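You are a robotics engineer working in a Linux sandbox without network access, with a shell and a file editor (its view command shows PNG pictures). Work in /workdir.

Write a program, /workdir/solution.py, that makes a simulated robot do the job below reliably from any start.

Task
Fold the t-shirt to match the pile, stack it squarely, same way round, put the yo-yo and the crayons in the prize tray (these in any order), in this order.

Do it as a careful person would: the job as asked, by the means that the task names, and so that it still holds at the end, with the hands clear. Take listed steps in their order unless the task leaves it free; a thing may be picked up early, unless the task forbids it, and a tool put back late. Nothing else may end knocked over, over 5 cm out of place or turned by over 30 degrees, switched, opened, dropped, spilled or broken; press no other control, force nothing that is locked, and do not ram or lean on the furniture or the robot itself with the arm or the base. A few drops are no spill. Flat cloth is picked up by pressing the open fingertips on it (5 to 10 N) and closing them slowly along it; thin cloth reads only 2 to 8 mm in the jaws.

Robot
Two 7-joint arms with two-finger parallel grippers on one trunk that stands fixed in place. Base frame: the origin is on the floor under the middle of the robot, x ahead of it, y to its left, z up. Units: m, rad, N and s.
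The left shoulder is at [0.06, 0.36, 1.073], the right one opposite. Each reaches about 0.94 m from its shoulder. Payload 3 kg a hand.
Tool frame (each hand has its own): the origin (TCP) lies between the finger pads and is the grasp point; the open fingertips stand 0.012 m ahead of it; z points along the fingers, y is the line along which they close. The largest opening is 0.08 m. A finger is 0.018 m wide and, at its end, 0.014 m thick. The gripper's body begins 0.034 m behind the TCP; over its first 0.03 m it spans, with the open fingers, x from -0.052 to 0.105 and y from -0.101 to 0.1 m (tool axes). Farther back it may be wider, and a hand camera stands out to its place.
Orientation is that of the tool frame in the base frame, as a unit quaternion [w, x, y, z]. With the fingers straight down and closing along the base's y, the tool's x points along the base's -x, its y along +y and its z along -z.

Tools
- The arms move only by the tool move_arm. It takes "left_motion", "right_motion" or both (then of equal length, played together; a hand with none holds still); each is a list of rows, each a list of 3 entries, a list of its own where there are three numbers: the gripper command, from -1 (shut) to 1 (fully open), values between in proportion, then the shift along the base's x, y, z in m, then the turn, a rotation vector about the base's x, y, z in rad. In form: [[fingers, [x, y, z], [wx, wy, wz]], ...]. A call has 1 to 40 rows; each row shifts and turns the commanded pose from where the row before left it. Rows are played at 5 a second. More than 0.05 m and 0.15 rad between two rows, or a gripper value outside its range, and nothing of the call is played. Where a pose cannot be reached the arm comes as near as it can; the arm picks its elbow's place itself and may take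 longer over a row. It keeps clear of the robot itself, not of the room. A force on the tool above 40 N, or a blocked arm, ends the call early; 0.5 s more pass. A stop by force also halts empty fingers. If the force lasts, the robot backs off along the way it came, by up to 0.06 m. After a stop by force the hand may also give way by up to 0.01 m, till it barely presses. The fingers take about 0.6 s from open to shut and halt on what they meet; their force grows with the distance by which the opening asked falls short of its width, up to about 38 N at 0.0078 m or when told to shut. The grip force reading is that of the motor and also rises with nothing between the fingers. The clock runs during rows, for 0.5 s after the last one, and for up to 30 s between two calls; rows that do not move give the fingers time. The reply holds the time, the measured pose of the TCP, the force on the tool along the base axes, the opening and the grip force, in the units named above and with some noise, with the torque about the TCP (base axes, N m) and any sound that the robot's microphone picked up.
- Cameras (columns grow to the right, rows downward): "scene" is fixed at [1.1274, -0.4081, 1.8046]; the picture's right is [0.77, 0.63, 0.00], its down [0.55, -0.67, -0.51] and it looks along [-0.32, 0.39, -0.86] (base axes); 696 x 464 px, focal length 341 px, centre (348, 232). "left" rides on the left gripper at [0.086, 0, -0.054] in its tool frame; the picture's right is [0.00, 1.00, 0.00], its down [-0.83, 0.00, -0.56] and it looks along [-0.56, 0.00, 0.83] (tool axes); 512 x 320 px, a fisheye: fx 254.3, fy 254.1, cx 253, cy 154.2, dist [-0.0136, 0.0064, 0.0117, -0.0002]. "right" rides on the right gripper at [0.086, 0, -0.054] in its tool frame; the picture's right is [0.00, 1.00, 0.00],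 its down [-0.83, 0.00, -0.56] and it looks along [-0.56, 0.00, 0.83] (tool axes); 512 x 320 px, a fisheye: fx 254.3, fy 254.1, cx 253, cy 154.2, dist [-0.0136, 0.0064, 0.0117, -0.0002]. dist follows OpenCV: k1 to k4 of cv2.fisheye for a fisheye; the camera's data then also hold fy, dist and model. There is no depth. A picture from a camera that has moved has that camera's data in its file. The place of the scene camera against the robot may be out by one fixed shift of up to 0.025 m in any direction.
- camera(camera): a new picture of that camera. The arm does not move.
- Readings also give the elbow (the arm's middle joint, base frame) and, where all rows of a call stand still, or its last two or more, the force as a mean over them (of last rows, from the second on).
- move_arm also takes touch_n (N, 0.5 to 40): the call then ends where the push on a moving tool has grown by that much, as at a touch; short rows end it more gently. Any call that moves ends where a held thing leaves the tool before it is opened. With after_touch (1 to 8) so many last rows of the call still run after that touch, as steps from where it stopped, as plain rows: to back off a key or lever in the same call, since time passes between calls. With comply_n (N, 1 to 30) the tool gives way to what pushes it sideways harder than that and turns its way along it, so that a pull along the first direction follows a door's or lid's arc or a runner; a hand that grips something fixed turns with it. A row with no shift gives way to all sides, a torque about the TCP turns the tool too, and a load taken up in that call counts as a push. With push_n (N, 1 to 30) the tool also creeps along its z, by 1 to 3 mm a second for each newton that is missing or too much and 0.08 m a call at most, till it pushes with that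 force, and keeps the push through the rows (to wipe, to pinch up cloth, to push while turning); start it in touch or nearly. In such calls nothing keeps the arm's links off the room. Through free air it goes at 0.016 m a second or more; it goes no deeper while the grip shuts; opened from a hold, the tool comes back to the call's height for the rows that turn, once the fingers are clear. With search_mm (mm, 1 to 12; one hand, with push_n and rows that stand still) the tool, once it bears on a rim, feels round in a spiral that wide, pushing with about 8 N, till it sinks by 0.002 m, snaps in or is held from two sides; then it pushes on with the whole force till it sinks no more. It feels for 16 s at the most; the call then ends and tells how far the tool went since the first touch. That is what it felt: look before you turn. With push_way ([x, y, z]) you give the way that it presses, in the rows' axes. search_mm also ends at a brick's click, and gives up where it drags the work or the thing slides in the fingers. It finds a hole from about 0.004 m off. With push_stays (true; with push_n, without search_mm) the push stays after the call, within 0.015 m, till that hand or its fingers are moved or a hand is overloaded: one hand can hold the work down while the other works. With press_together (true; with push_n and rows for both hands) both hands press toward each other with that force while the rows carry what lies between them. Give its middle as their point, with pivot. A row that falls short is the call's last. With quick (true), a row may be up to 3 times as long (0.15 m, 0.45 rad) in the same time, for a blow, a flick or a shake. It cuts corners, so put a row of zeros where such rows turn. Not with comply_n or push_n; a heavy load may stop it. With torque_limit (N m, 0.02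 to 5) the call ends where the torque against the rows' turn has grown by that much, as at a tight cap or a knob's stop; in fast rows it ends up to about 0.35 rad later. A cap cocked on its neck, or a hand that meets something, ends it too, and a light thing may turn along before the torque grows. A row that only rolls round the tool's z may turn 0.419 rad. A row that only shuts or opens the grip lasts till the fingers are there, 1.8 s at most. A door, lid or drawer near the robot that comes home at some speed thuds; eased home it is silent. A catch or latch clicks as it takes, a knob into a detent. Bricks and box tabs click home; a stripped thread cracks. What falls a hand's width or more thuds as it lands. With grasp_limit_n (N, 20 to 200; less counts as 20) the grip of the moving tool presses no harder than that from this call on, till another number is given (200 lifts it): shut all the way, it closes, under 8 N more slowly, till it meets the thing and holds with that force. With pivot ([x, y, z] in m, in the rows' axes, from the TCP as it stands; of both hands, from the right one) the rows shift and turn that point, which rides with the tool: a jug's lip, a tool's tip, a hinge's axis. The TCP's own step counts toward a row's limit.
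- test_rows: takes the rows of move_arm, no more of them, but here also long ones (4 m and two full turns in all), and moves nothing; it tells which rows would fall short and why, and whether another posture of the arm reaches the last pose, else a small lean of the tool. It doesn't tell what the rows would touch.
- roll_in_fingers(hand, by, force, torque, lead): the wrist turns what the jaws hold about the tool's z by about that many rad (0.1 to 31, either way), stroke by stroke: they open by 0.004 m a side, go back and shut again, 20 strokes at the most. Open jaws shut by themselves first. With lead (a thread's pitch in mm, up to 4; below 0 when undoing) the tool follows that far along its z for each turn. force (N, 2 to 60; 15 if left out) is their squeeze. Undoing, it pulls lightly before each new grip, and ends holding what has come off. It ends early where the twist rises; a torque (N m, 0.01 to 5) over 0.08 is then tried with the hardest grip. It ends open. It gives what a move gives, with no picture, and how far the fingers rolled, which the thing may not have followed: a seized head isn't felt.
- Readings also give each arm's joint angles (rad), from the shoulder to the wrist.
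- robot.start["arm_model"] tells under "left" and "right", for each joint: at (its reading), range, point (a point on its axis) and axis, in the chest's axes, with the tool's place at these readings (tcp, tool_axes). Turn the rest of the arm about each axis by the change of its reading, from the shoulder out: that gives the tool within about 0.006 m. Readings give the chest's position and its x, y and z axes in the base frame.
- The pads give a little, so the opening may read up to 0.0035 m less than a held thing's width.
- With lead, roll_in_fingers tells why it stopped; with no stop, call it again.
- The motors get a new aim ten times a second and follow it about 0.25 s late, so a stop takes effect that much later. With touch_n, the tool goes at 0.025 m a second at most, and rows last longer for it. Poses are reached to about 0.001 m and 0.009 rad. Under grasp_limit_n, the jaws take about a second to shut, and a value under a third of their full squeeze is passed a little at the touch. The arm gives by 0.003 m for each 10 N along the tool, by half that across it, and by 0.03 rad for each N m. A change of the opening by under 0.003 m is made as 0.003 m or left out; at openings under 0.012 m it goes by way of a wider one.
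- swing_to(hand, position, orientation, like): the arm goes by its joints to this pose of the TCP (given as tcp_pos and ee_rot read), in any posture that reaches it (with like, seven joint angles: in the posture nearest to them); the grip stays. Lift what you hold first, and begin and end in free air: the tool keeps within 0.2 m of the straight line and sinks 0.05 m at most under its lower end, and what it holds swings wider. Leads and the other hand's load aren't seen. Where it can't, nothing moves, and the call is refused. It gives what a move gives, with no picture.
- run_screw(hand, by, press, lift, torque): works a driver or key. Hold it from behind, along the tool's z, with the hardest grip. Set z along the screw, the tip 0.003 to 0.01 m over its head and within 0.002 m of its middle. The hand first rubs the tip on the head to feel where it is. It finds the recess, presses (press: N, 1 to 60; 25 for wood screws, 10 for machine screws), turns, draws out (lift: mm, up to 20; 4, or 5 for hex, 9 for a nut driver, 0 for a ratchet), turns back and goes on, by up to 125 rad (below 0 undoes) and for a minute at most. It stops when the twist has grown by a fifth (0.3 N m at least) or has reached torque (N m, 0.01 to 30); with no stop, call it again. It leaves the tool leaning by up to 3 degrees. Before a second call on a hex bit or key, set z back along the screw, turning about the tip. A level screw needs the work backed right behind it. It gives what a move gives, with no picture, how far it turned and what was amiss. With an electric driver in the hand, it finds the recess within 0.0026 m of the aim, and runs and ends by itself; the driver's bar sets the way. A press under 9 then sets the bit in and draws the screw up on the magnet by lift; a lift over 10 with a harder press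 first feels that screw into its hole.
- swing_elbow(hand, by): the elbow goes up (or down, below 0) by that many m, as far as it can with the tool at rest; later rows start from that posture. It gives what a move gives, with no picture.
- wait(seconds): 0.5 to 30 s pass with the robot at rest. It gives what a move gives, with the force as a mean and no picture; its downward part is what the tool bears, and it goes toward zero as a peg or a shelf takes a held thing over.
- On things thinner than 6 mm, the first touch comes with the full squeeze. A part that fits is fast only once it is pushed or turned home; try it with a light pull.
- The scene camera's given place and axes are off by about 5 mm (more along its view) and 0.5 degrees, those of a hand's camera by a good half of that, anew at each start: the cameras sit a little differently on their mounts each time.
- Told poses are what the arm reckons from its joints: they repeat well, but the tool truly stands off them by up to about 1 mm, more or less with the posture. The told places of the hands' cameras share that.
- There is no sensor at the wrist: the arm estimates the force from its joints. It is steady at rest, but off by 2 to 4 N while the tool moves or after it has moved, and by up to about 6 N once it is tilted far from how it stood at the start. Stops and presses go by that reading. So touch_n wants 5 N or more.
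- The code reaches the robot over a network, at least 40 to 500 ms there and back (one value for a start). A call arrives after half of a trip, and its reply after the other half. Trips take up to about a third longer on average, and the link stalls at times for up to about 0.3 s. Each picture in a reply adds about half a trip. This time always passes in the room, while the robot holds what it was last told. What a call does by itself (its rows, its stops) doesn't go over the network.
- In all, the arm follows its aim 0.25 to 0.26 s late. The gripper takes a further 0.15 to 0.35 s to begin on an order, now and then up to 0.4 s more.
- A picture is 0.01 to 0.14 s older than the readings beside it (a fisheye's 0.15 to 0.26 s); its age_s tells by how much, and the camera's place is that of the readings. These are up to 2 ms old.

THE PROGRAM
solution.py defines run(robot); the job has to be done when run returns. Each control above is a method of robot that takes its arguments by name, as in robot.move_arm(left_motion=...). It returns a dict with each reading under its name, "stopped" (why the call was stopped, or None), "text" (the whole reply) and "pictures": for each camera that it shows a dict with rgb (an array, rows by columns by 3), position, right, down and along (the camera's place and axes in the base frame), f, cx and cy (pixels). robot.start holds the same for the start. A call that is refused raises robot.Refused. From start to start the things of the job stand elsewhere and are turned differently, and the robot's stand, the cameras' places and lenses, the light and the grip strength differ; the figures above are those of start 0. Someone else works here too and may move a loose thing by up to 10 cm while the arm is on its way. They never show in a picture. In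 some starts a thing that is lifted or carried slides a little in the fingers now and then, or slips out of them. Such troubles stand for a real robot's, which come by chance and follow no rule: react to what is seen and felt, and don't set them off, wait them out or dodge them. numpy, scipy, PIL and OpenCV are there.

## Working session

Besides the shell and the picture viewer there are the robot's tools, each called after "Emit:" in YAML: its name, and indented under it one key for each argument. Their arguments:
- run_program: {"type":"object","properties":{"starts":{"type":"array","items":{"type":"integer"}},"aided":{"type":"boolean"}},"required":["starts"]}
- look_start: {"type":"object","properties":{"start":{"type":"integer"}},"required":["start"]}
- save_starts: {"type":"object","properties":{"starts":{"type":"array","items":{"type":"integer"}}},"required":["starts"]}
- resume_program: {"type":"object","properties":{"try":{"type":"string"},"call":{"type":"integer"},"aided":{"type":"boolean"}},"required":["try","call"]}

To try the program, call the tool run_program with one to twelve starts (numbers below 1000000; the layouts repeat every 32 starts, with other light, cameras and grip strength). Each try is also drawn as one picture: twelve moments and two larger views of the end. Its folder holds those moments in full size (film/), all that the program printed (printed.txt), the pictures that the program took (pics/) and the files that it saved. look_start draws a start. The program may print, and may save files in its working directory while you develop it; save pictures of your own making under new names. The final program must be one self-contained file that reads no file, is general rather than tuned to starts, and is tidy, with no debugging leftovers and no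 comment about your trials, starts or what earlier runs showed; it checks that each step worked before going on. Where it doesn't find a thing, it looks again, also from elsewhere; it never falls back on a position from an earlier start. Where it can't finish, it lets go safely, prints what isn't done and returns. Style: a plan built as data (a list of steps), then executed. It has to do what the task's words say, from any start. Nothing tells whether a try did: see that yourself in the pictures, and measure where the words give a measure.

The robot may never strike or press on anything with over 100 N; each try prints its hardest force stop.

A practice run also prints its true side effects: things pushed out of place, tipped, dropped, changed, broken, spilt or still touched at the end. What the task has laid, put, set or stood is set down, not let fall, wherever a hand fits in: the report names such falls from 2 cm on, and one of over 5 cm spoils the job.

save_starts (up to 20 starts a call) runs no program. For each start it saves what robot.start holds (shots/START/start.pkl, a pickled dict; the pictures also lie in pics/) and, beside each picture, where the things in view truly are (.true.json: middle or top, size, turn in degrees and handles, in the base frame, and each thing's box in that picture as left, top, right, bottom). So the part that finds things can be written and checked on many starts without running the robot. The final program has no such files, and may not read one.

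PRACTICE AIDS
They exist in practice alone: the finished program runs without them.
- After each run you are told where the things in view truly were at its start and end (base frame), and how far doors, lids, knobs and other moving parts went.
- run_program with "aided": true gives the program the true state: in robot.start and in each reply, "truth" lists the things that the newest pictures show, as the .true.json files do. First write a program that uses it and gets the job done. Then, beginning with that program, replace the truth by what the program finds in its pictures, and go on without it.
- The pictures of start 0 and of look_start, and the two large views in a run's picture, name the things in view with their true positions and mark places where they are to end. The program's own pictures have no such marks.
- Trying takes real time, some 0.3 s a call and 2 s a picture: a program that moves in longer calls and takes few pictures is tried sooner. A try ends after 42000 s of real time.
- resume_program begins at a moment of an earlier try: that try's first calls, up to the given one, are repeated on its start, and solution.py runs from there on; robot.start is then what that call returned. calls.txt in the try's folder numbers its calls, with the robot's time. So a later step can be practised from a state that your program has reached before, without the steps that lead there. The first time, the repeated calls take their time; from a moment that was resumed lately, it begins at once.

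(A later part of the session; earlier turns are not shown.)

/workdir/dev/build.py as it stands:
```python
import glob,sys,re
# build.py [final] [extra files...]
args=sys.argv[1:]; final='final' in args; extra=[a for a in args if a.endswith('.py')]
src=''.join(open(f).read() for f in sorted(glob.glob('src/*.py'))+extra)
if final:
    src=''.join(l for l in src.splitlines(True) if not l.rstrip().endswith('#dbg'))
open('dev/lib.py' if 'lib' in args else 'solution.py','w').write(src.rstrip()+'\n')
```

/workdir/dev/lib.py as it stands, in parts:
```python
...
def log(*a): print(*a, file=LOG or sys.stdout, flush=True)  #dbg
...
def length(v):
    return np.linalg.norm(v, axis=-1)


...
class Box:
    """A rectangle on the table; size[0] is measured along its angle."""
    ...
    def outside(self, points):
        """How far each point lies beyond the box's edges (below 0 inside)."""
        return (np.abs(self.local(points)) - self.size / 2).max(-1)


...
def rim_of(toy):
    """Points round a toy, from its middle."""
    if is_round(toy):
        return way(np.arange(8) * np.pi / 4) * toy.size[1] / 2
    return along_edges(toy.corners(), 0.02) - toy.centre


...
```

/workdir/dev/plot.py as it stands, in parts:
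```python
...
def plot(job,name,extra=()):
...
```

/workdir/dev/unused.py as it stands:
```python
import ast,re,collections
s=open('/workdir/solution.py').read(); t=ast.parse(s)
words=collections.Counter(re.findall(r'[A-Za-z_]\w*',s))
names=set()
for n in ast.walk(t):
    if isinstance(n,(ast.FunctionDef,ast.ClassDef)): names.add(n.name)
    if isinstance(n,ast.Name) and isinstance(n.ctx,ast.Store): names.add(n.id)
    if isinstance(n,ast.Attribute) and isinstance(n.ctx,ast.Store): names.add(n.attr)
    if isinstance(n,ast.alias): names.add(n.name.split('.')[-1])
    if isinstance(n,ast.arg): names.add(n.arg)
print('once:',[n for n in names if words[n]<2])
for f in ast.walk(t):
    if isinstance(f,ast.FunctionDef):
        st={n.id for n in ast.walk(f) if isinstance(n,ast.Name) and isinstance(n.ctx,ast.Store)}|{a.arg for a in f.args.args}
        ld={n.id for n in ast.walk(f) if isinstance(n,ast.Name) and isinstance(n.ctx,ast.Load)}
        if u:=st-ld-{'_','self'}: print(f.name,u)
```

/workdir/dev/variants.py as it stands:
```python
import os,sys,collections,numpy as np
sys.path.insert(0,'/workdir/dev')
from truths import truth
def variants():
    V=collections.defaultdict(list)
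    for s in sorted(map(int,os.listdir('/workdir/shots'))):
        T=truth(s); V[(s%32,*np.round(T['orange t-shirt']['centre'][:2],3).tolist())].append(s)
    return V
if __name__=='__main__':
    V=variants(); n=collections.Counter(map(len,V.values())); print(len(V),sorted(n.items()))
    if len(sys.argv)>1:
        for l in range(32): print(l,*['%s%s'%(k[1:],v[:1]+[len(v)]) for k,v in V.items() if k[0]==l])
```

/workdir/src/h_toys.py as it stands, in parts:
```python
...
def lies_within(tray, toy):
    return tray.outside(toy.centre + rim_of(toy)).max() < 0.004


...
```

```bash
cd /workdir; python3 dev/build.py lib; cat > tmp/w.py <<'EOF'
import sys,re,glob; sys.path.insert(0,'dev')
from lib import *
from numpy import array
import collections
out=collections.defaultdict(list)
for f in sorted(glob.glob('runs/04[3468]_*/log.txt')+glob.glob('runs/049_*/log.txt')+glob.glob('runs/05*/log.txt')):
    tray=None; last={}
    for l in open(f):
        m=re.match(r'\s+found (\S+) (Box.*)',l)
        if not m: continue
        b=eval(m[2])
        if m[1]=='tray': tray=b
        elif tray is not None and tray.outside(b.centre)<-0.012:
            o=round(1e3*tray.outside(b.centre+rim_of(b)).max())
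            if m[1] not in last or length(last[m[1]]-b.centre)>0.004:
                out[(f[5:8] if f[5:8]<'049' else f[5:-8],m[1][0])].append(o)
            last[m[1]]=b.centre
for k,v in out.items(): print(*k,v)
EOF
python3 tmp/w.py
```

```text
044 c [-2, -8, -6, -5, -8, -3, -6, -4, -3, -15, -1, -10]
044 y [-24, -32, -11, -12, -17, -27, -28, -10, -24, -22, -30, -21]
046 c [-9, -4, -9, -7, -9, -7, -7, -10, -8, -7, -2]
046 y [-20, -11, -33, -24, -25, -14, -25, -31, -28, -13, -24]
048 c [-6, -6, -9, -2, -7, -1, -4, -11, -11, -4, -3, -6, -7]
048 y [-14, -32, -24, -23, -27, -29, -16, -21, -32, -19, -22, -37]
049_start293 y [-32, -31, 5]
049_start403 y [-24, -21, -1]
049_start404 y [-12, -15]
049_start405 y [-12]
049_start406 y [-22, -9]
049_start407 c [-3, -1, -3, -11]
049_start407 y [-23, -21]
049_start408 c [-12]
049_start408 y [-17]
049_start409 c [-11, -4, -13, -12]
049_start409 y [-15]
050_start0 c [-7, -3]
050_start0 y [-10]
050_start293 c [-1, 41, 18, -12, -7]
050_start293 y [-25]
050_start403 c [-8, 5, -5]
050_start403 y [-37, -26, -32]
050_start404 c [-8, -3]
050_start404 y [-23]
050_start405 c [-2, -3, -2, -2, -15]
050_start405 y [-17]
050_start406 c [-8, 25, 13, -8, 26, 15]
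050_start406 y [-28, -16, -28]
050_start407 c [-7, -4]
050_start407 y [-18, -28]
050_start409 c [-6, 34, 23]
050_start409 y [-33, -28]
051_start293 c [-1, 34, 19, -4]
051_start293 y [-29]
051_start403 c [-6, 30, -8, 40, 21, -1]
051_start403 y [-29]
051_start406 c [-6, 24, 3, 37, 21, -4, -22, -12, -8]
051_start406 y [-19]
051_start407 c [-7, 13, 4]
051_start407 y [-36]
051_start409 c [-8, 26, -10, -10, -8]
051_start409 y [-24]
```

```bash
cd /workdir; sed -i 's/rim_of(toy)).max() < 0.004/rim_of(toy)).max() < 0.002/' src/h_toys.py; python3 dev/build.py lib; python3 dev/unused.py; ls -t tmp/*.txt | head -5; (OMP_NUM_THREADS=1 python3 dev/t_fake.py all > tmp/fake_040.txt 2>&1 &); sleep 570; wc -l tmp/fake_040.txt; python3 -c "
import sys; sys.path.insert(0,'dev')
from variants import variants
print(len(variants()))"
```

```text
once: ['numpy', 'fixtures']
on_table {'rim'}
tmp/all.txt
tmp/fake_all.txt
tmp/all_024.txt
35 tmp/fake_040.txt
124
```

```bash
cd /workdir; while pgrep -f t_fake.py >/dev/null && [ $SECONDS -lt 570 ]; do sleep 10; done; wc -l tmp/fake_040.txt
```

```text
35 tmp/fake_040.txt
```

```bash
cd /workdir; sleep 570; wc -l tmp/fake_040.txt
```

```text
71 tmp/fake_040.txt
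```

```bash
cd /workdir; for i in $(seq 56); do [ $(wc -l < tmp/fake_040.txt) -ge 124 ] && break; sleep 10; done; wc -l tmp/fake_040.txt; grep -v "toys2 off\[[^]]*\] All done" tmp/fake_040.txt | cut -c1-260; echo OLD; grep -v "toys2 off\[[^]]*\] All done" tmp/all.txt | cut -c1-150
```

```text
105 tmp/fake_040.txt
5 11s sim44  toys0 off[0.126 0.662] Trouble: not found: pile|Trouble: not found: pile|Not done: find the things on the table; feel the height of the table; measure the pile; choose where to spread the shirt; move the toys out of the way; lay the shirt flat; fo
69 7s sim124  toys0 off[0.029 0.691] Trouble: the print on the pile does not show|Trouble: the print on the pile does not show|Trouble: the print on the pile does not show|Not done: measure the pile; choose where to spread the shirt; move the toys out of the w
97 5s sim62  toys0 off[0.05  0.656] Trouble: there is no room within reach to spread the shirt|Not done: choose where to spread the shirt; move the toys out of the way; lay the shirt flat; fold its sides under; see that they are even; slide the pile to where b
208 11s sim42  toys0 off[0.04  0.609] Trouble: not found: pile|Trouble: not found: pile|Not done: find the things on the table; feel the height of the table; measure the pile; choose where to spread the shirt; move the toys out of the way; lay the shirt flat; 
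225 4s sim62  toys0 off[0.049 0.657] Trouble: there is no room within reach to spread the shirt|Not done: choose where to spread the shirt; move the toys out of the way; lay the shirt flat; fold its sides under; see that they are even; slide the pile to where 
226 30s sim414 cr17 yr17 diag flat side strip turned!edge turned!edge turned!edge toys0 off[0.173 0.997] Trouble: the sides are not folded evenly|Trouble: the shirt is not in sight|Trouble: the shirt is not in sight|Trouble: the shirt is not in sight|Trouble: 
1008 26s sim244 cr17 yr17 diag flat!leaf side strip toys0 off[0.192 0.681] Trouble: there is no room for the pile where both hands reach|Trouble: there is no room for the pile where both hands reach|Trouble: there is no room for the pile where both hands reach
OLD
2 39s sim393 cr17 yr17 diag flat side strip one turned cr21 yr21 toys2 off[0.013 0.005] Trouble: the pile is out of reach|Trouble: the pile is out of 
5 13s sim44  toys0 off[0.126 0.662] Trouble: not found: pile|Trouble: not found: pile|Not done: find the things on the table; feel the height of the t
69 7s sim94  toys0 off[0.029 0.691] Trouble: the print on the pile does not show|Trouble: the print on the pile does not show|Trouble: the print on th
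76 46s sim740 cl17 yr17 diag flat side strip turned turned one one one one one one one one one one one one one one toys0 off[0.142 0.18 ] Trouble: the
97 18s sim256 one diag!pile one!edge flat!pile+edge one!edge toys0 off[-0.352  0.264] Trouble: the cloth is out of reach|Trouble: the shirt is not in 
208 13s sim42  toys0 off[0.04  0.609] Trouble: not found: pile|Trouble: not found: pile|Not done: find the things on the table; feel the height of the
225 23s sim278 yl17 one diag!pile one!edge flat!yo-yo+edge one!edge toys0 off[-0.348  0.385] Trouble: the cloth is out of reach|Trouble: the shirt is 
226 27s sim349 cr17 yr17 diag flat side strip!edge turned turned!edge toys0 off[0.202 1.086] Trouble: the sides are not folded evenly|Trouble: the shi
346 37s sim763 yl17 diag flat side strip turned turned one one one one one one one one one one one one one one one one toys0 off[0.169 0.053] Trouble:
1008 22s sim227 cr17 yr17 diag flat!leaf side strip toys0 off[0.192 0.681] Trouble: there is no room for the pile where both hands reach|Trouble: ther
1033 53s sim812 cl17 yr17 diag flat side strip turned turned one one one!yo-yo one!yo-yo one!yo-yo one!yo-yo one!yo-yo one!yo-yo one!yo-yo one!yo-yo o
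1056 34s sim445 diag flat side strip turned cl17 cr29 yl17 yr29 toys2 off[0.015 0.005] Trouble: the shirt does not lie neatly|Trouble: the cloth is ou
1093 12s sim42  toys0 off[0.033 0.674] Trouble: not found: pile|Trouble: not found: pile|Not done: find the things on the table; feel the height of th
```

```bash
cd /workdir; for i in $(seq 50); do [ $(wc -l < tmp/fake_040.txt) -ge 124 ] && break; sleep 10; done; tail -19 tmp/fake_040.txt | grep -v "toys2 off\[[^]]*\] All done" | cut -c1-200; python3 dev/build.py final; cp solution.py old/solution_final_040.py; rm -rf old/src_040; cp -r src old/src_040; grep -c "dbg\|log(" solution.py; grep -n "log(" solution.py | cut -c1-120; wc -l solution.py; python3 -m pyflakes solution.py 2>&1 | head
```

```text
1058 71s sim851 yr17 diag!yo-yo flat side strip turned turned one!yo-yo one!yo-yo+tray one!yo-yo+tray one!yo-yo+tray one!yo-yo+tray one!yo-yo+tray one!yo-yo+tray one!yo-yo+tray one!yo-yo+tray one!yo-y
1093 12s sim42  toys0 off[0.033 0.674] Trouble: not found: pile|Trouble: not found: pile|Not done: find the things on the table; feel the height of the table; measure the pile; choose where to spread 
3
159:        red, green, blue = cv2.split(np.log(cv2.GaussianBlur(np.float32(shot['rgb']), (0, 0), 0.8) + 4))
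167:        self.tints = np.float32(np.dstack([tints - self.cast, ~gripper & ~vignette, green > np.log(GLARE)]))
168:        self.tints[red > np.log(GLARE), 1] *= 1.5
1831 solution.py
python3.13: No module named pyflakes
```

Emit:
run_program:
  starts: [414,415,416,417,418,419,420,421,422,423,424,425]

```text
start 414: the program ran to its end; ended at 451 s after 163 calls; force stops 0; side effects: none; picture: runs/052_start414/film.png
truly, at the start (base frame, m): orange t-shirt middle [0.459, 0.268, 0.767], its own corners (two of the hem, then the upper outer ends) [[0.477, 0.212, 0.746], [0.433, 0.242, 0.743], [0.493, 0.275, 0.742], [0.313, 0.28, 0.748]], the middle of its top edge [0.424, 0.312, 0.742], 21% lying open; yo-yo middle [0.606, 0.138, 0.757], turned 4.0 degrees; tray top [0.679, -0.473, 0.745], turned -112.0 degrees; crayons middle [0.625, 0.374, 0.751], turned -97.0 degrees; pizza box leaflet middle [0.836, 0.195, 0.873], turned -93.0 degrees; prize tray middle [0.679, -0.473, 0.756], turned -112.0 degrees
truly, at the end (base frame, m): orange t-shirt middle [0.402, -0.462, 0.798], its own corners (two of the hem, then the upper outer ends) [[0.529, -0.393, 0.792], [0.493, -0.49, 0.809], [0.437, -0.463, 0.792], [0.459, -0.433, 0.79]], the middle of its top edge [0.512, -0.484, 0.803], 27% lying open; yo-yo middle [0.66, -0.513, 0.761], turned 22.0 degrees; tray top [0.679, -0.474, 0.745], turned -112.0 degrees; crayons middle [0.691, -0.45, 0.755], turned 164.0 degrees
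All done.

start 415: the program ran to its end; ended at 531 s after 200 calls; force stops 0; side effects: none; picture: runs/052_start415/film.png
truly, at the start (base frame, m): orange t-shirt middle [0.547, 0.121, 0.76], its own corners (two of the hem, then the upper outer ends) [[0.593, 0.082, 0.74], [0.539, 0.085, 0.736], [0.572, 0.145, 0.735], [0.418, 0.053, 0.741]], the middle of its top edge [0.494, 0.139, 0.736], 20% lying open; yo-yo middle [0.725, 0.047, 0.75], turned -60.0 degrees; tray top [0.917, -0.505, 0.738], turned -101.0 degrees; crayons middle [0.739, 0.153, 0.744], turned 111.0 degrees; pizza box leaflet middle [0.928, 0.113, 0.867], turned -84.0 degrees
truly, at the end (base frame, m): orange t-shirt middle [0.6, -0.608, 0.789], its own corners (two of the hem, then the upper outer ends) [[0.719, -0.515, 0.791], [0.737, -0.644, 0.785], [0.643, -0.596, 0.784], [0.631, -0.572, 0.783]], the middle of its top edge [0.711, -0.586, 0.782], 28% lying open; yo-yo middle [0.876, -0.539, 0.754], turned 76.0 degrees; tray top [0.912, -0.512, 0.738], turned -102.0 degrees; crayons middle [0.916, -0.467, 0.748], turned 165.0 degrees
All done.

start 416: the program ran to its end; ended at 46 s after 18 calls; force stops 0; side effects: none; picture: runs/052_start416/film.png
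truly, at the start (base frame, m): orange t-shirt middle [0.423, -0.251, 0.761], its own corners (two of the hem, then the upper outer ends) [[0.439, -0.309, 0.74], [0.396, -0.277, 0.736], [0.457, -0.245, 0.736], [0.277, -0.236, 0.742]], the middle of its top edge [0.389, -0.207, 0.736], 21% lying open; yo-yo middle [0.652, -0.279, 0.751], turned -23.0 degrees; tray top [0.671, -0.827, 0.739], turned -122.0 degrees; crayons middle [0.652, -0.121, 0.745], turned 99.0 degrees; pizza box leaflet middle [0.812, -0.248, 0.867], turned -89.0 degrees
truly, at the end (base frame, m): orange t-shirt middle [0.423, -0.251, 0.761], its own corners (two of the hem, then the upper outer ends) [[0.439, -0.309, 0.74], [0.396, -0.277, 0.736], [0.457, -0.245, 0.736], [0.277, -0.236, 0.742]], the middle of its top edge [0.389, -0.207, 0.736], 21% lying open; yo-yo middle [0.652, -0.279, 0.751], turned -23.0 degrees; tray top [0.671, -0.827, 0.739], turned -122.0 degrees; crayons middle [0.652, -0.121, 0.745], turned 99.0 degrees
Trouble: there is no room within reach to spread the shirt
Not done: choose where to spread the shirt; move the toys out of the way; lay the shirt flat; fold its sides under; see that they are even; slide the pile to where both hands reach it; fold the shirt in half onto the pile; see that it lies neatly; bring the tray within reach; put the crayons in the tray; put the yo-yo in the tray; see that both toys lie in the tray

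start 417: the program ran to its end; ended at 483 s after 185 calls; force stops 0; side effects: none; picture: runs/052_start417/film.png
truly, at the start (base frame, m): orange t-shirt middle [0.57, -0.074, 0.772], its own corners (two of the hem, then the upper outer ends) [[0.587, -0.132, 0.751], [0.543, -0.1, 0.747], [0.605, -0.069, 0.746], [0.425, -0.058, 0.752]], the middle of its top edge [0.537, -0.03, 0.747], 20% lying open; yo-yo middle [0.789, -0.215, 0.761], turned -6.0 degrees; tray top [0.804, -0.786, 0.749], turned -99.0 degrees; crayons middle [0.794, -0.125, 0.755], turned 55.0 degrees
truly, at the end (base frame, m): orange t-shirt middle [0.521, -0.732, 0.799], its own corners (two of the hem, then the upper outer ends) [[0.647, -0.675, 0.797], [0.665, -0.781, 0.794], [0.546, -0.718, 0.797], [0.582, -0.717, 0.803]], the middle of its top edge [0.633, -0.745, 0.808], 28% lying open; yo-yo middle [0.795, -0.738, 0.765], turned 73.0 degrees; tray top [0.799, -0.785, 0.749], turned -97.0 degrees; crayons middle [0.794, -0.818, 0.759], turned 154.0 degrees
All done.

start 418: the program ran to its end; ended at 45 s after 18 calls; force stops 0; side effects: none; picture: runs/052_start418/film.png
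truly, at the start (base frame, m): orange t-shirt middle [0.46, -0.161, 0.765], its own corners (two of the hem, then the upper outer ends) [[0.483, -0.216, 0.744], [0.436, -0.189, 0.741], [0.493, -0.151, 0.74], [0.314, -0.162, 0.746]], the middle of its top edge [0.421, -0.121, 0.741], 20% lying open; yo-yo middle [0.672, -0.224, 0.755], turned 78.0 degrees; tray top [0.653, -0.85, 0.743], turned -76.0 degrees; crayons middle [0.652, -0.076, 0.749], turned 54.0 degrees
truly, at the end (base frame, m): orange t-shirt middle [0.46, -0.161, 0.765], its own corners (two of the hem, then the upper outer ends) [[0.483, -0.216, 0.744], [0.436, -0.189, 0.741], [0.493, -0.151, 0.74], [0.314, -0.162, 0.746]], the middle of its top edge [0.421, -0.121, 0.741], 20% lying open; yo-yo middle [0.672, -0.224, 0.755], turned 78.0 degrees; tray top [0.653, -0.85, 0.743], turned -76.0 degrees; crayons middle [0.652, -0.076, 0.749], turned 54.0 degrees
Trouble: there is no room within reach to spread the shirt
Not done: choose where to spread the shirt; move the toys out of the way; lay the shirt flat; fold its sides under; see that they are even; slide the pile to where both hands reach it; fold the shirt in half onto the pile; see that it lies neatly; bring the tray within reach; put the crayons in the tray; put the yo-yo in the tray; see that both toys lie in the tray

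start 419: the program ran to its end; ended at 573 s after 205 calls; force stops 0; side effects: none; picture: runs/052_start419/film.png
truly, at the start (base frame, m): orange t-shirt middle [0.458, 0.085, 0.767], its own corners (two of the hem, then the upper outer ends) [[0.479, 0.029, 0.746], [0.433, 0.058, 0.742], [0.492, 0.094, 0.742], [0.312, 0.09, 0.748]], the middle of its top edge [0.421, 0.127, 0.742], 21% lying open; yo-yo middle [0.663, 0.078, 0.756], turned 154.0 degrees; tray top [0.867, -0.55, 0.744], turned -68.0 degrees; crayons middle [0.577, 0.272, 0.75], turned -11.0 degrees; pizza box leaflet middle [0.866, 0.092, 0.873], turned -87.0 degrees; folded orange t-shirt middle [0.504, -0.621, 0.772], turned -93.0 degrees
truly, at the end (base frame, m): orange t-shirt middle [0.506, -0.625, 0.795], its own corners (two of the hem, then the upper outer ends) [[0.634, -0.561, 0.79], [0.632, -0.694, 0.796], [0.556, -0.642, 0.789], [0.553, -0.587, 0.787]], the middle of its top edge [0.611, -0.622, 0.785], 27% lying open; yo-yo middle [0.849, -0.514, 0.76], turned -118.0 degrees; tray top [0.867, -0.55, 0.744], turned -68.0 degrees; crayons middle [0.879, -0.59, 0.754], turned 178.0 degrees
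Trouble: a move ended early (stopped in row 32 (right hand): the held thing left the tool; the commanded pose is now the measured one)
Trouble: the crayons is not between the fingers
All done.

start 420: the program ran to its end; ended at 583 s after 226 calls; force stops 0; side effects: none; picture: runs/052_start420/film.png
truly, at the start (base frame, m): orange t-shirt middle [0.577, 0.404, 0.768], its own corners (two of the hem, then the upper outer ends) [[0.604, 0.35, 0.748], [0.556, 0.373, 0.744], [0.61, 0.416, 0.743], [0.432, 0.392, 0.749]], the middle of its top edge [0.536, 0.441, 0.744], 21% lying open; yo-yo middle [0.718, 0.26, 0.758], turned -100.0 degrees; tray top [0.75, -0.295, 0.746], turned -103.0 degrees; crayons middle [0.742, 0.472, 0.752], turned -88.0 degrees; folded orange t-shirt middle [0.499, -0.338, 0.773], turned -88.0 degrees
truly, at the end (base frame, m): orange t-shirt middle [0.497, -0.338, 0.797], its own corners (two of the hem, then the upper outer ends) [[0.612, -0.277, 0.792], [0.619, -0.416, 0.791], [0.537, -0.357, 0.788], [0.551, -0.334, 0.798]], the middle of its top edge [0.606, -0.319, 0.792], 29% lying open; yo-yo middle [0.761, -0.254, 0.762], turned -101.0 degrees; tray top [0.75, -0.295, 0.746], turned -103.0 degrees; crayons middle [0.739, -0.325, 0.756], turned -10.0 degrees
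Trouble: a move ended early (stopped in row 11 (left hand): the held thing left the tool; the commanded pose is now the measured one)
Trouble: the shirt does not lie neatly
All done.

start 421: the program ran to its end; ended at 528 s after 195 calls; force stops 0; side effects: none; picture: runs/052_start421/film.png
truly, at the start (base frame, m): orange t-shirt middle [0.551, 0.06, 0.766], its own corners (two of the hem, then the upper outer ends) [[0.579, 0.007, 0.746], [0.53, 0.029, 0.742], [0.584, 0.072, 0.741], [0.406, 0.046, 0.747]], the middle of its top edge [0.51, 0.096, 0.742], 20% lying open; yo-yo middle [0.664, -0.031, 0.756], turned -106.0 degrees; tray top [0.916, -0.544, 0.744], turned -103.0 degrees; crayons middle [0.714, 0.122, 0.75], turned -91.0 degrees; pizza box leaflet middle [0.901, 0.07, 0.873], turned -84.0 degrees; folded orange t-shirt middle [0.58, -0.657, 0.771], turned -76.0 degrees; folded orange t-shirt middle [0.583, -0.659, 0.75], turned -78.0 degrees
truly, at the end (base frame, m): orange t-shirt middle [0.576, -0.659, 0.795], its own corners (two of the hem, then the upper outer ends) [[0.692, -0.579, 0.791], [0.717, -0.657, 0.803], [0.612, -0.655, 0.786], [0.612, -0.622, 0.79]], the middle of its top edge [0.686, -0.638, 0.798], 27% lying open; yo-yo middle [0.9, -0.507, 0.76], turned -59.0 degrees; tray top [0.915, -0.543, 0.744], turned -103.0 degrees; crayons middle [0.907, -0.581, 0.754], turned -11.0 degrees
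All done.

start 422: the program ran to its end; ended at 513 s after 207 calls; force stops 0; side effects: none; picture: runs/052_start422/film.png
truly, at the start (base frame, m): orange t-shirt middle [0.6, 0.386, 0.763], its own corners (two of the hem, then the upper outer ends) [[0.632, 0.336, 0.742], [0.581, 0.354, 0.738], [0.631, 0.402, 0.738], [0.456, 0.36, 0.744]], the middle of its top edge [0.555, 0.419, 0.738], 20% lying open; yo-yo middle [0.758, 0.202, 0.753], turned -92.0 degrees; tray top [0.84, -0.338, 0.741], turned -116.0 degrees; crayons middle [0.786, 0.388, 0.747], turned -63.0 degrees
truly, at the end (base frame, m): orange t-shirt middle [0.469, -0.348, 0.791], its own corners (two of the hem, then the upper outer ends) [[0.602, -0.325, 0.782], [0.58, -0.439, 0.789], [0.498, -0.369, 0.785], [0.532, -0.341, 0.787]], the middle of its top edge [0.577, -0.365, 0.788], 27% lying open; yo-yo middle [0.846, -0.311, 0.757], turned -135.0 degrees; tray top [0.84, -0.338, 0.741], turned -116.0 degrees; crayons middle [0.826, -0.37, 0.751], turned -5.0 degrees
Trouble: the crayons is not in the jaws
Trouble: a move ended early (stopped in row 15 (left hand): the held thing left the tool; the commanded pose is now the measured one)
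Trouble: a move ended early (stopped in row 12 (right hand): the held thing left the tool; the commanded pose is now the measured one)
All done.

start 423: the program ran to its end; ended at 477 s after 177 calls; force stops 0; side effects: none; picture: runs/052_start423/film.png
truly, at the start (base frame, m): orange t-shirt middle [0.461, 0.417, 0.774], its own corners (two of the hem, then the upper outer ends) [[0.481, 0.361, 0.753], [0.436, 0.39, 0.749], [0.495, 0.425, 0.749], [0.315, 0.424, 0.755]], the middle of its top edge [0.425, 0.459, 0.749], 21% lying open; yo-yo middle [0.683, 0.305, 0.764], turned -89.0 degrees; tray top [0.726, -0.35, 0.752], turned -123.0 degrees; crayons middle [0.715, 0.49, 0.758], turned 95.0 degrees; folded orange t-shirt middle [0.455, -0.279, 0.779], turned -77.0 degrees
truly, at the end (base frame, m): orange t-shirt middle [0.446, -0.28, 0.802], its own corners (two of the hem, then the upper outer ends) [[0.558, -0.198, 0.804], [0.57, -0.282, 0.792], [0.497, -0.302, 0.807], [0.507, -0.26, 0.804]], the middle of its top edge [0.555, -0.249, 0.805], 28% lying open; yo-yo middle [0.7, -0.384, 0.768], turned -85.0 degrees; tray top [0.727, -0.35, 0.752], turned -123.0 degrees; crayons middle [0.744, -0.317, 0.762], turned 123.0 degrees
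All done.

start 424: the program ran to its end; ended at 571 s after 216 calls; force stops 0; side effects: none; picture: runs/052_start424/film.png
truly, at the start (base frame, m): orange t-shirt middle [0.491, 0.104, 0.773], its own corners (two of the hem, then the upper outer ends) [[0.526, 0.055, 0.753], [0.474, 0.07, 0.749], [0.521, 0.121, 0.748], [0.349, 0.069, 0.754]], the middle of its top edge [0.444, 0.134, 0.749], 20% lying open; yo-yo middle [0.706, 0.04, 0.763], turned 98.0 degrees; tray top [0.746, -0.486, 0.751], turned -65.0 degrees; crayons middle [0.662, 0.15, 0.757], turned -95.0 degrees; prize tray middle [0.746, -0.486, 0.762], turned -65.0 degrees; pizza box leaflet middle [0.859, 0.113, 0.88], turned -88.0 degrees
truly, at the end (base frame, m): orange t-shirt middle [0.495, -0.594, 0.8], its own corners (two of the hem, then the upper outer ends) [[0.586, -0.49, 0.797], [0.645, -0.639, 0.798], [0.538, -0.601, 0.793], [0.545, -0.56, 0.798]], the middle of its top edge [0.606, -0.558, 0.794], 28% lying open; yo-yo middle [0.764, -0.517, 0.767], turned 23.0 degrees; tray top [0.747, -0.487, 0.751], turned -65.0 degrees; crayons middle [0.734, -0.456, 0.761], turned -154.0 degrees
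Trouble: a move ended early (stopped in row 8 (right hand): the held thing left the tool; the commanded pose is now the measured one)
Trouble: a move ended early (stopped in row 23 (right hand): the held thing left the tool; the commanded pose is now the measured one)
Trouble: the crayons is not between the fingers
All done.

start 425: the program ran to its end; ended at 466 s after 163 calls; force stops 0; side effects: none; picture: runs/052_start425/film.png
truly, at the start (base frame, m): orange t-shirt middle [0.544, 0.111, 0.766], its own corners (two of the hem, then the upper outer ends) [[0.55, 0.051, 0.745], [0.513, 0.09, 0.741], [0.578, 0.11, 0.741], [0.403, 0.151, 0.747]], the middle of its top edge [0.518, 0.16, 0.741], 20% lying open; yo-yo middle [0.692, 0.023, 0.756], turned 102.0 degrees; tray top [0.799, -0.555, 0.744], turned -67.0 degrees; crayons middle [0.775, 0.173, 0.75], turned 21.0 degrees; folded orange t-shirt middle [0.514, -0.492, 0.771], turned -80.0 degrees; folded orange t-shirt middle [0.516, -0.494, 0.75], turned -83.0 degrees
truly, at the end (base frame, m): orange t-shirt middle [0.52, -0.484, 0.794], its own corners (two of the hem, then the upper outer ends) [[0.638, -0.393, 0.785], [0.671, -0.516, 0.779], [0.552, -0.496, 0.801], [0.558, -0.488, 0.795]], the middle of its top edge [0.631, -0.469, 0.801], 28% lying open; yo-yo middle [0.815, -0.586, 0.76], turned 125.0 degrees; tray top [0.799, -0.555, 0.744], turned -67.0 degrees; crayons middle [0.794, -0.525, 0.754], turned 21.0 degrees
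All done.
```

```bash
cd /workdir
python3 dev/fin2.py 052 0.745 0.738 0.739 0.749 0.743 0.744 0.746 0.744 0.741 0.752 0.751 0.744 2>&1 | tail -15
```

```text
414 135_right pile [0.234 0.219] size [0.236 0.208] edges [ 0.007 -0.011 -0.005 -0.001] out 0.005 turn 0.7 print -0.007
415 157_right pile [0.23  0.207] size [0.24  0.213] edges [0.008 0.005 0.004 0.002] out 0.003 turn -1.4 print 0.002
419 178_right pile [0.233 0.209] size [0.245 0.216] edges [0.005 0.005 0.006 0.002] out 0.006 turn -0.7 print 0.004
420 145_right pile [0.229 0.207] size [0.235 0.202] edges [ 0.002 -0.003  0.004 -0.002] out 0.003 turn 0.3 print 0.003
420 211_right pile [0.228 0.207] size [0.236 0.221] edges [0.001 0.009 0.007 0.006] out 0.003 turn 0.0 print 0.009
421 157_right pile [0.231 0.207] size [0.248 0.202] edges [-0.002 -0.003  0.017 -0.001] out 0.004 turn -2.6 print -0.003
422 152_right pile [0.23  0.208] size [0.237 0.217] edges [0.003 0.004 0.007 0.006] out 0.006 turn -2.7 print 0.011
423 123_right pile [0.232 0.209] size [0.246 0.22 ] edges [ 0.007 -0.     0.003  0.011] out 0.003 turn 2.3 print 0.001
424 180_right pile [0.231 0.207] size [0.24  0.224] edges [0.001 0.006 0.007 0.011] out 0.009 turn -2.2 print 0.004
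425 148_right pile [0.23  0.216] size [0.243 0.211] edges [-0.002 -0.01   0.018  0.005] out 0.002 turn 1.7 print -0.001
```

Emit:
save_starts:
  starts: [416,417,418,400]

```text
shots/416: start.pkl, pics/000_scene.true.json, pics/000_right.true.json, pics/000_left.true.json
shots/417: start.pkl, pics/000_scene.true.json, pics/000_right.true.json, pics/000_left.true.json
shots/418: start.pkl, pics/000_scene.true.json, pics/000_right.true.json, pics/000_left.true.json
shots/400: start.pkl, pics/000_scene.true.json, pics/000_right.true.json, pics/000_left.true.json
```

```bash
cd /workdir; cat dev/plot.py | cut -c1-220; grep "^1058\|^226 \|^1008" tmp/fake_040.txt | cut -c1-700; STOP=1 OMP_NUM_THREADS=1 python3 dev/t_fake.py 416 418 400 226 | cut -c1-200; python3 -c "
import cv2,numpy as np
ims=[cv2.imread(f'tmp/f_start{s}/plot.png') for s in (416,418,400,226)]
print([i.shape for i in ims])
cv2.imwrite('tmp/m.png',np.vstack([np.hstack(ims[:2]),np.hstack(ims[2:])]))"
```

```text
from lib import *
def plot(job,name,extra=()):
    t=job.table; im=np.zeros(GRID.shape[:2]+(3,),np.uint8); im[t.top]=(90,140,90); im[t.fixtures]=(200,200,200)
    px=lambda p: np.int32(np.rint((np.asarray(p)-ORIGIN)/CELL))[...,::-1]
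    for h in SIDE:
        for r in (.25,.85,.9): cv2.circle(im,px(SHOULDER[h][:2]).tolist(),int(r/CELL),(255,255,0) if h=='left' else (255,0,255),1)
    for n,b in t.things.items(): cv2.polylines(im,[px(b.corners())],True,(0,140,255) if n in('pile','shirt') else (0,0,255),2)
    for b in (job.berth,*extra):
        if b: cv2.polylines(im,[px(b.corners())],True,(255,255,255),1)
    im=im[120:560,100:840][::-1,::-1].copy(); cv2.putText(im,name,(5,60),0,1.2,(0,255,255),2); cv2.imwrite('plot.png',im)
226 30s sim414 cr17 yr17 diag flat side strip turned!edge turned!edge turned!edge toys0 off[0.173 0.997] Trouble: the sides are not folded evenly|Trouble: the shirt is not in sight|Trouble: the shirt is not in sight|Trouble: the shirt is not in sight|Trouble: the shirt is not in sight|Not done: lay the shirt flat; fold its sides under; see that they are even; slide the pile to where both hands reach it; fold the shirt in half onto the pile; see that it lies neatly; bring the tray within reach; put the crayons in the tray; put the yo-yo in the tray; see that both toys lie in the tray
1008 26s sim244 cr17 yr17 diag flat!leaf side strip toys0 off[0.192 0.681] Trouble: there is no room for the pile where both hands reach|Trouble: there is no room for the pile where both hands reach|Trouble: there is no room for the pile where both hands reach|Not done: slide the pile to where both hands reach it; fold the shirt in half onto the pile; see that it lies neatly; bring the tray within reach; put the crayons in the tray; put the yo-yo in the tray; see that both toys lie in the tray
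1058 71s sim851 yr17 diag!yo-yo flat side strip turned turned one!yo-yo one!yo-yo+tray one!yo-yo+tray one!yo-yo+tray one!yo-yo+tray one!yo-yo+tray one!yo-yo+tray one!yo-yo+tray one!yo-yo+tray one!yo-yo+tray one!yo-yo+tray one!yo-yo+tray one!yo-yo+tray one!yo-yo+tray one!yo-yo+tray one!yo-yo+tray toys0 off[0.242 0.174] Trouble: the shirt does not lie neatly|Trouble: the shirt does not lie flat|Trouble: the shirt does not lie flat|Trouble: the shirt does not lie flat|Trouble: the shirt does not lie flat|Not done: lay the shirt flat; fold its sides under; see that they are even; slide the pile to where both hands reach it; fold the shirt in half onto the pile; see that it lies neatly; bring the
416 19s sim305 cr17 yr17 diag!crayons flat!leaf side strip one!edge toys0 off[0.162 0.385] 
418 23s sim293 cr17 yr17 diag flat side strip one!edge toys0 off[0.233 0.368] 
400 24s sim231 cr17 yr17 diag flat!leaf side strip toys0 off[0.108 0.687] Trouble: there is no room for the pile where both hands reach
226 17s sim231 cr17 yr17 diag flat side strip toys0 off[0.114 0.692] Trouble: the sides are not folded evenly
[(440, 740, 3), (440, 740, 3), (440, 740, 3), (440, 740, 3)]
```

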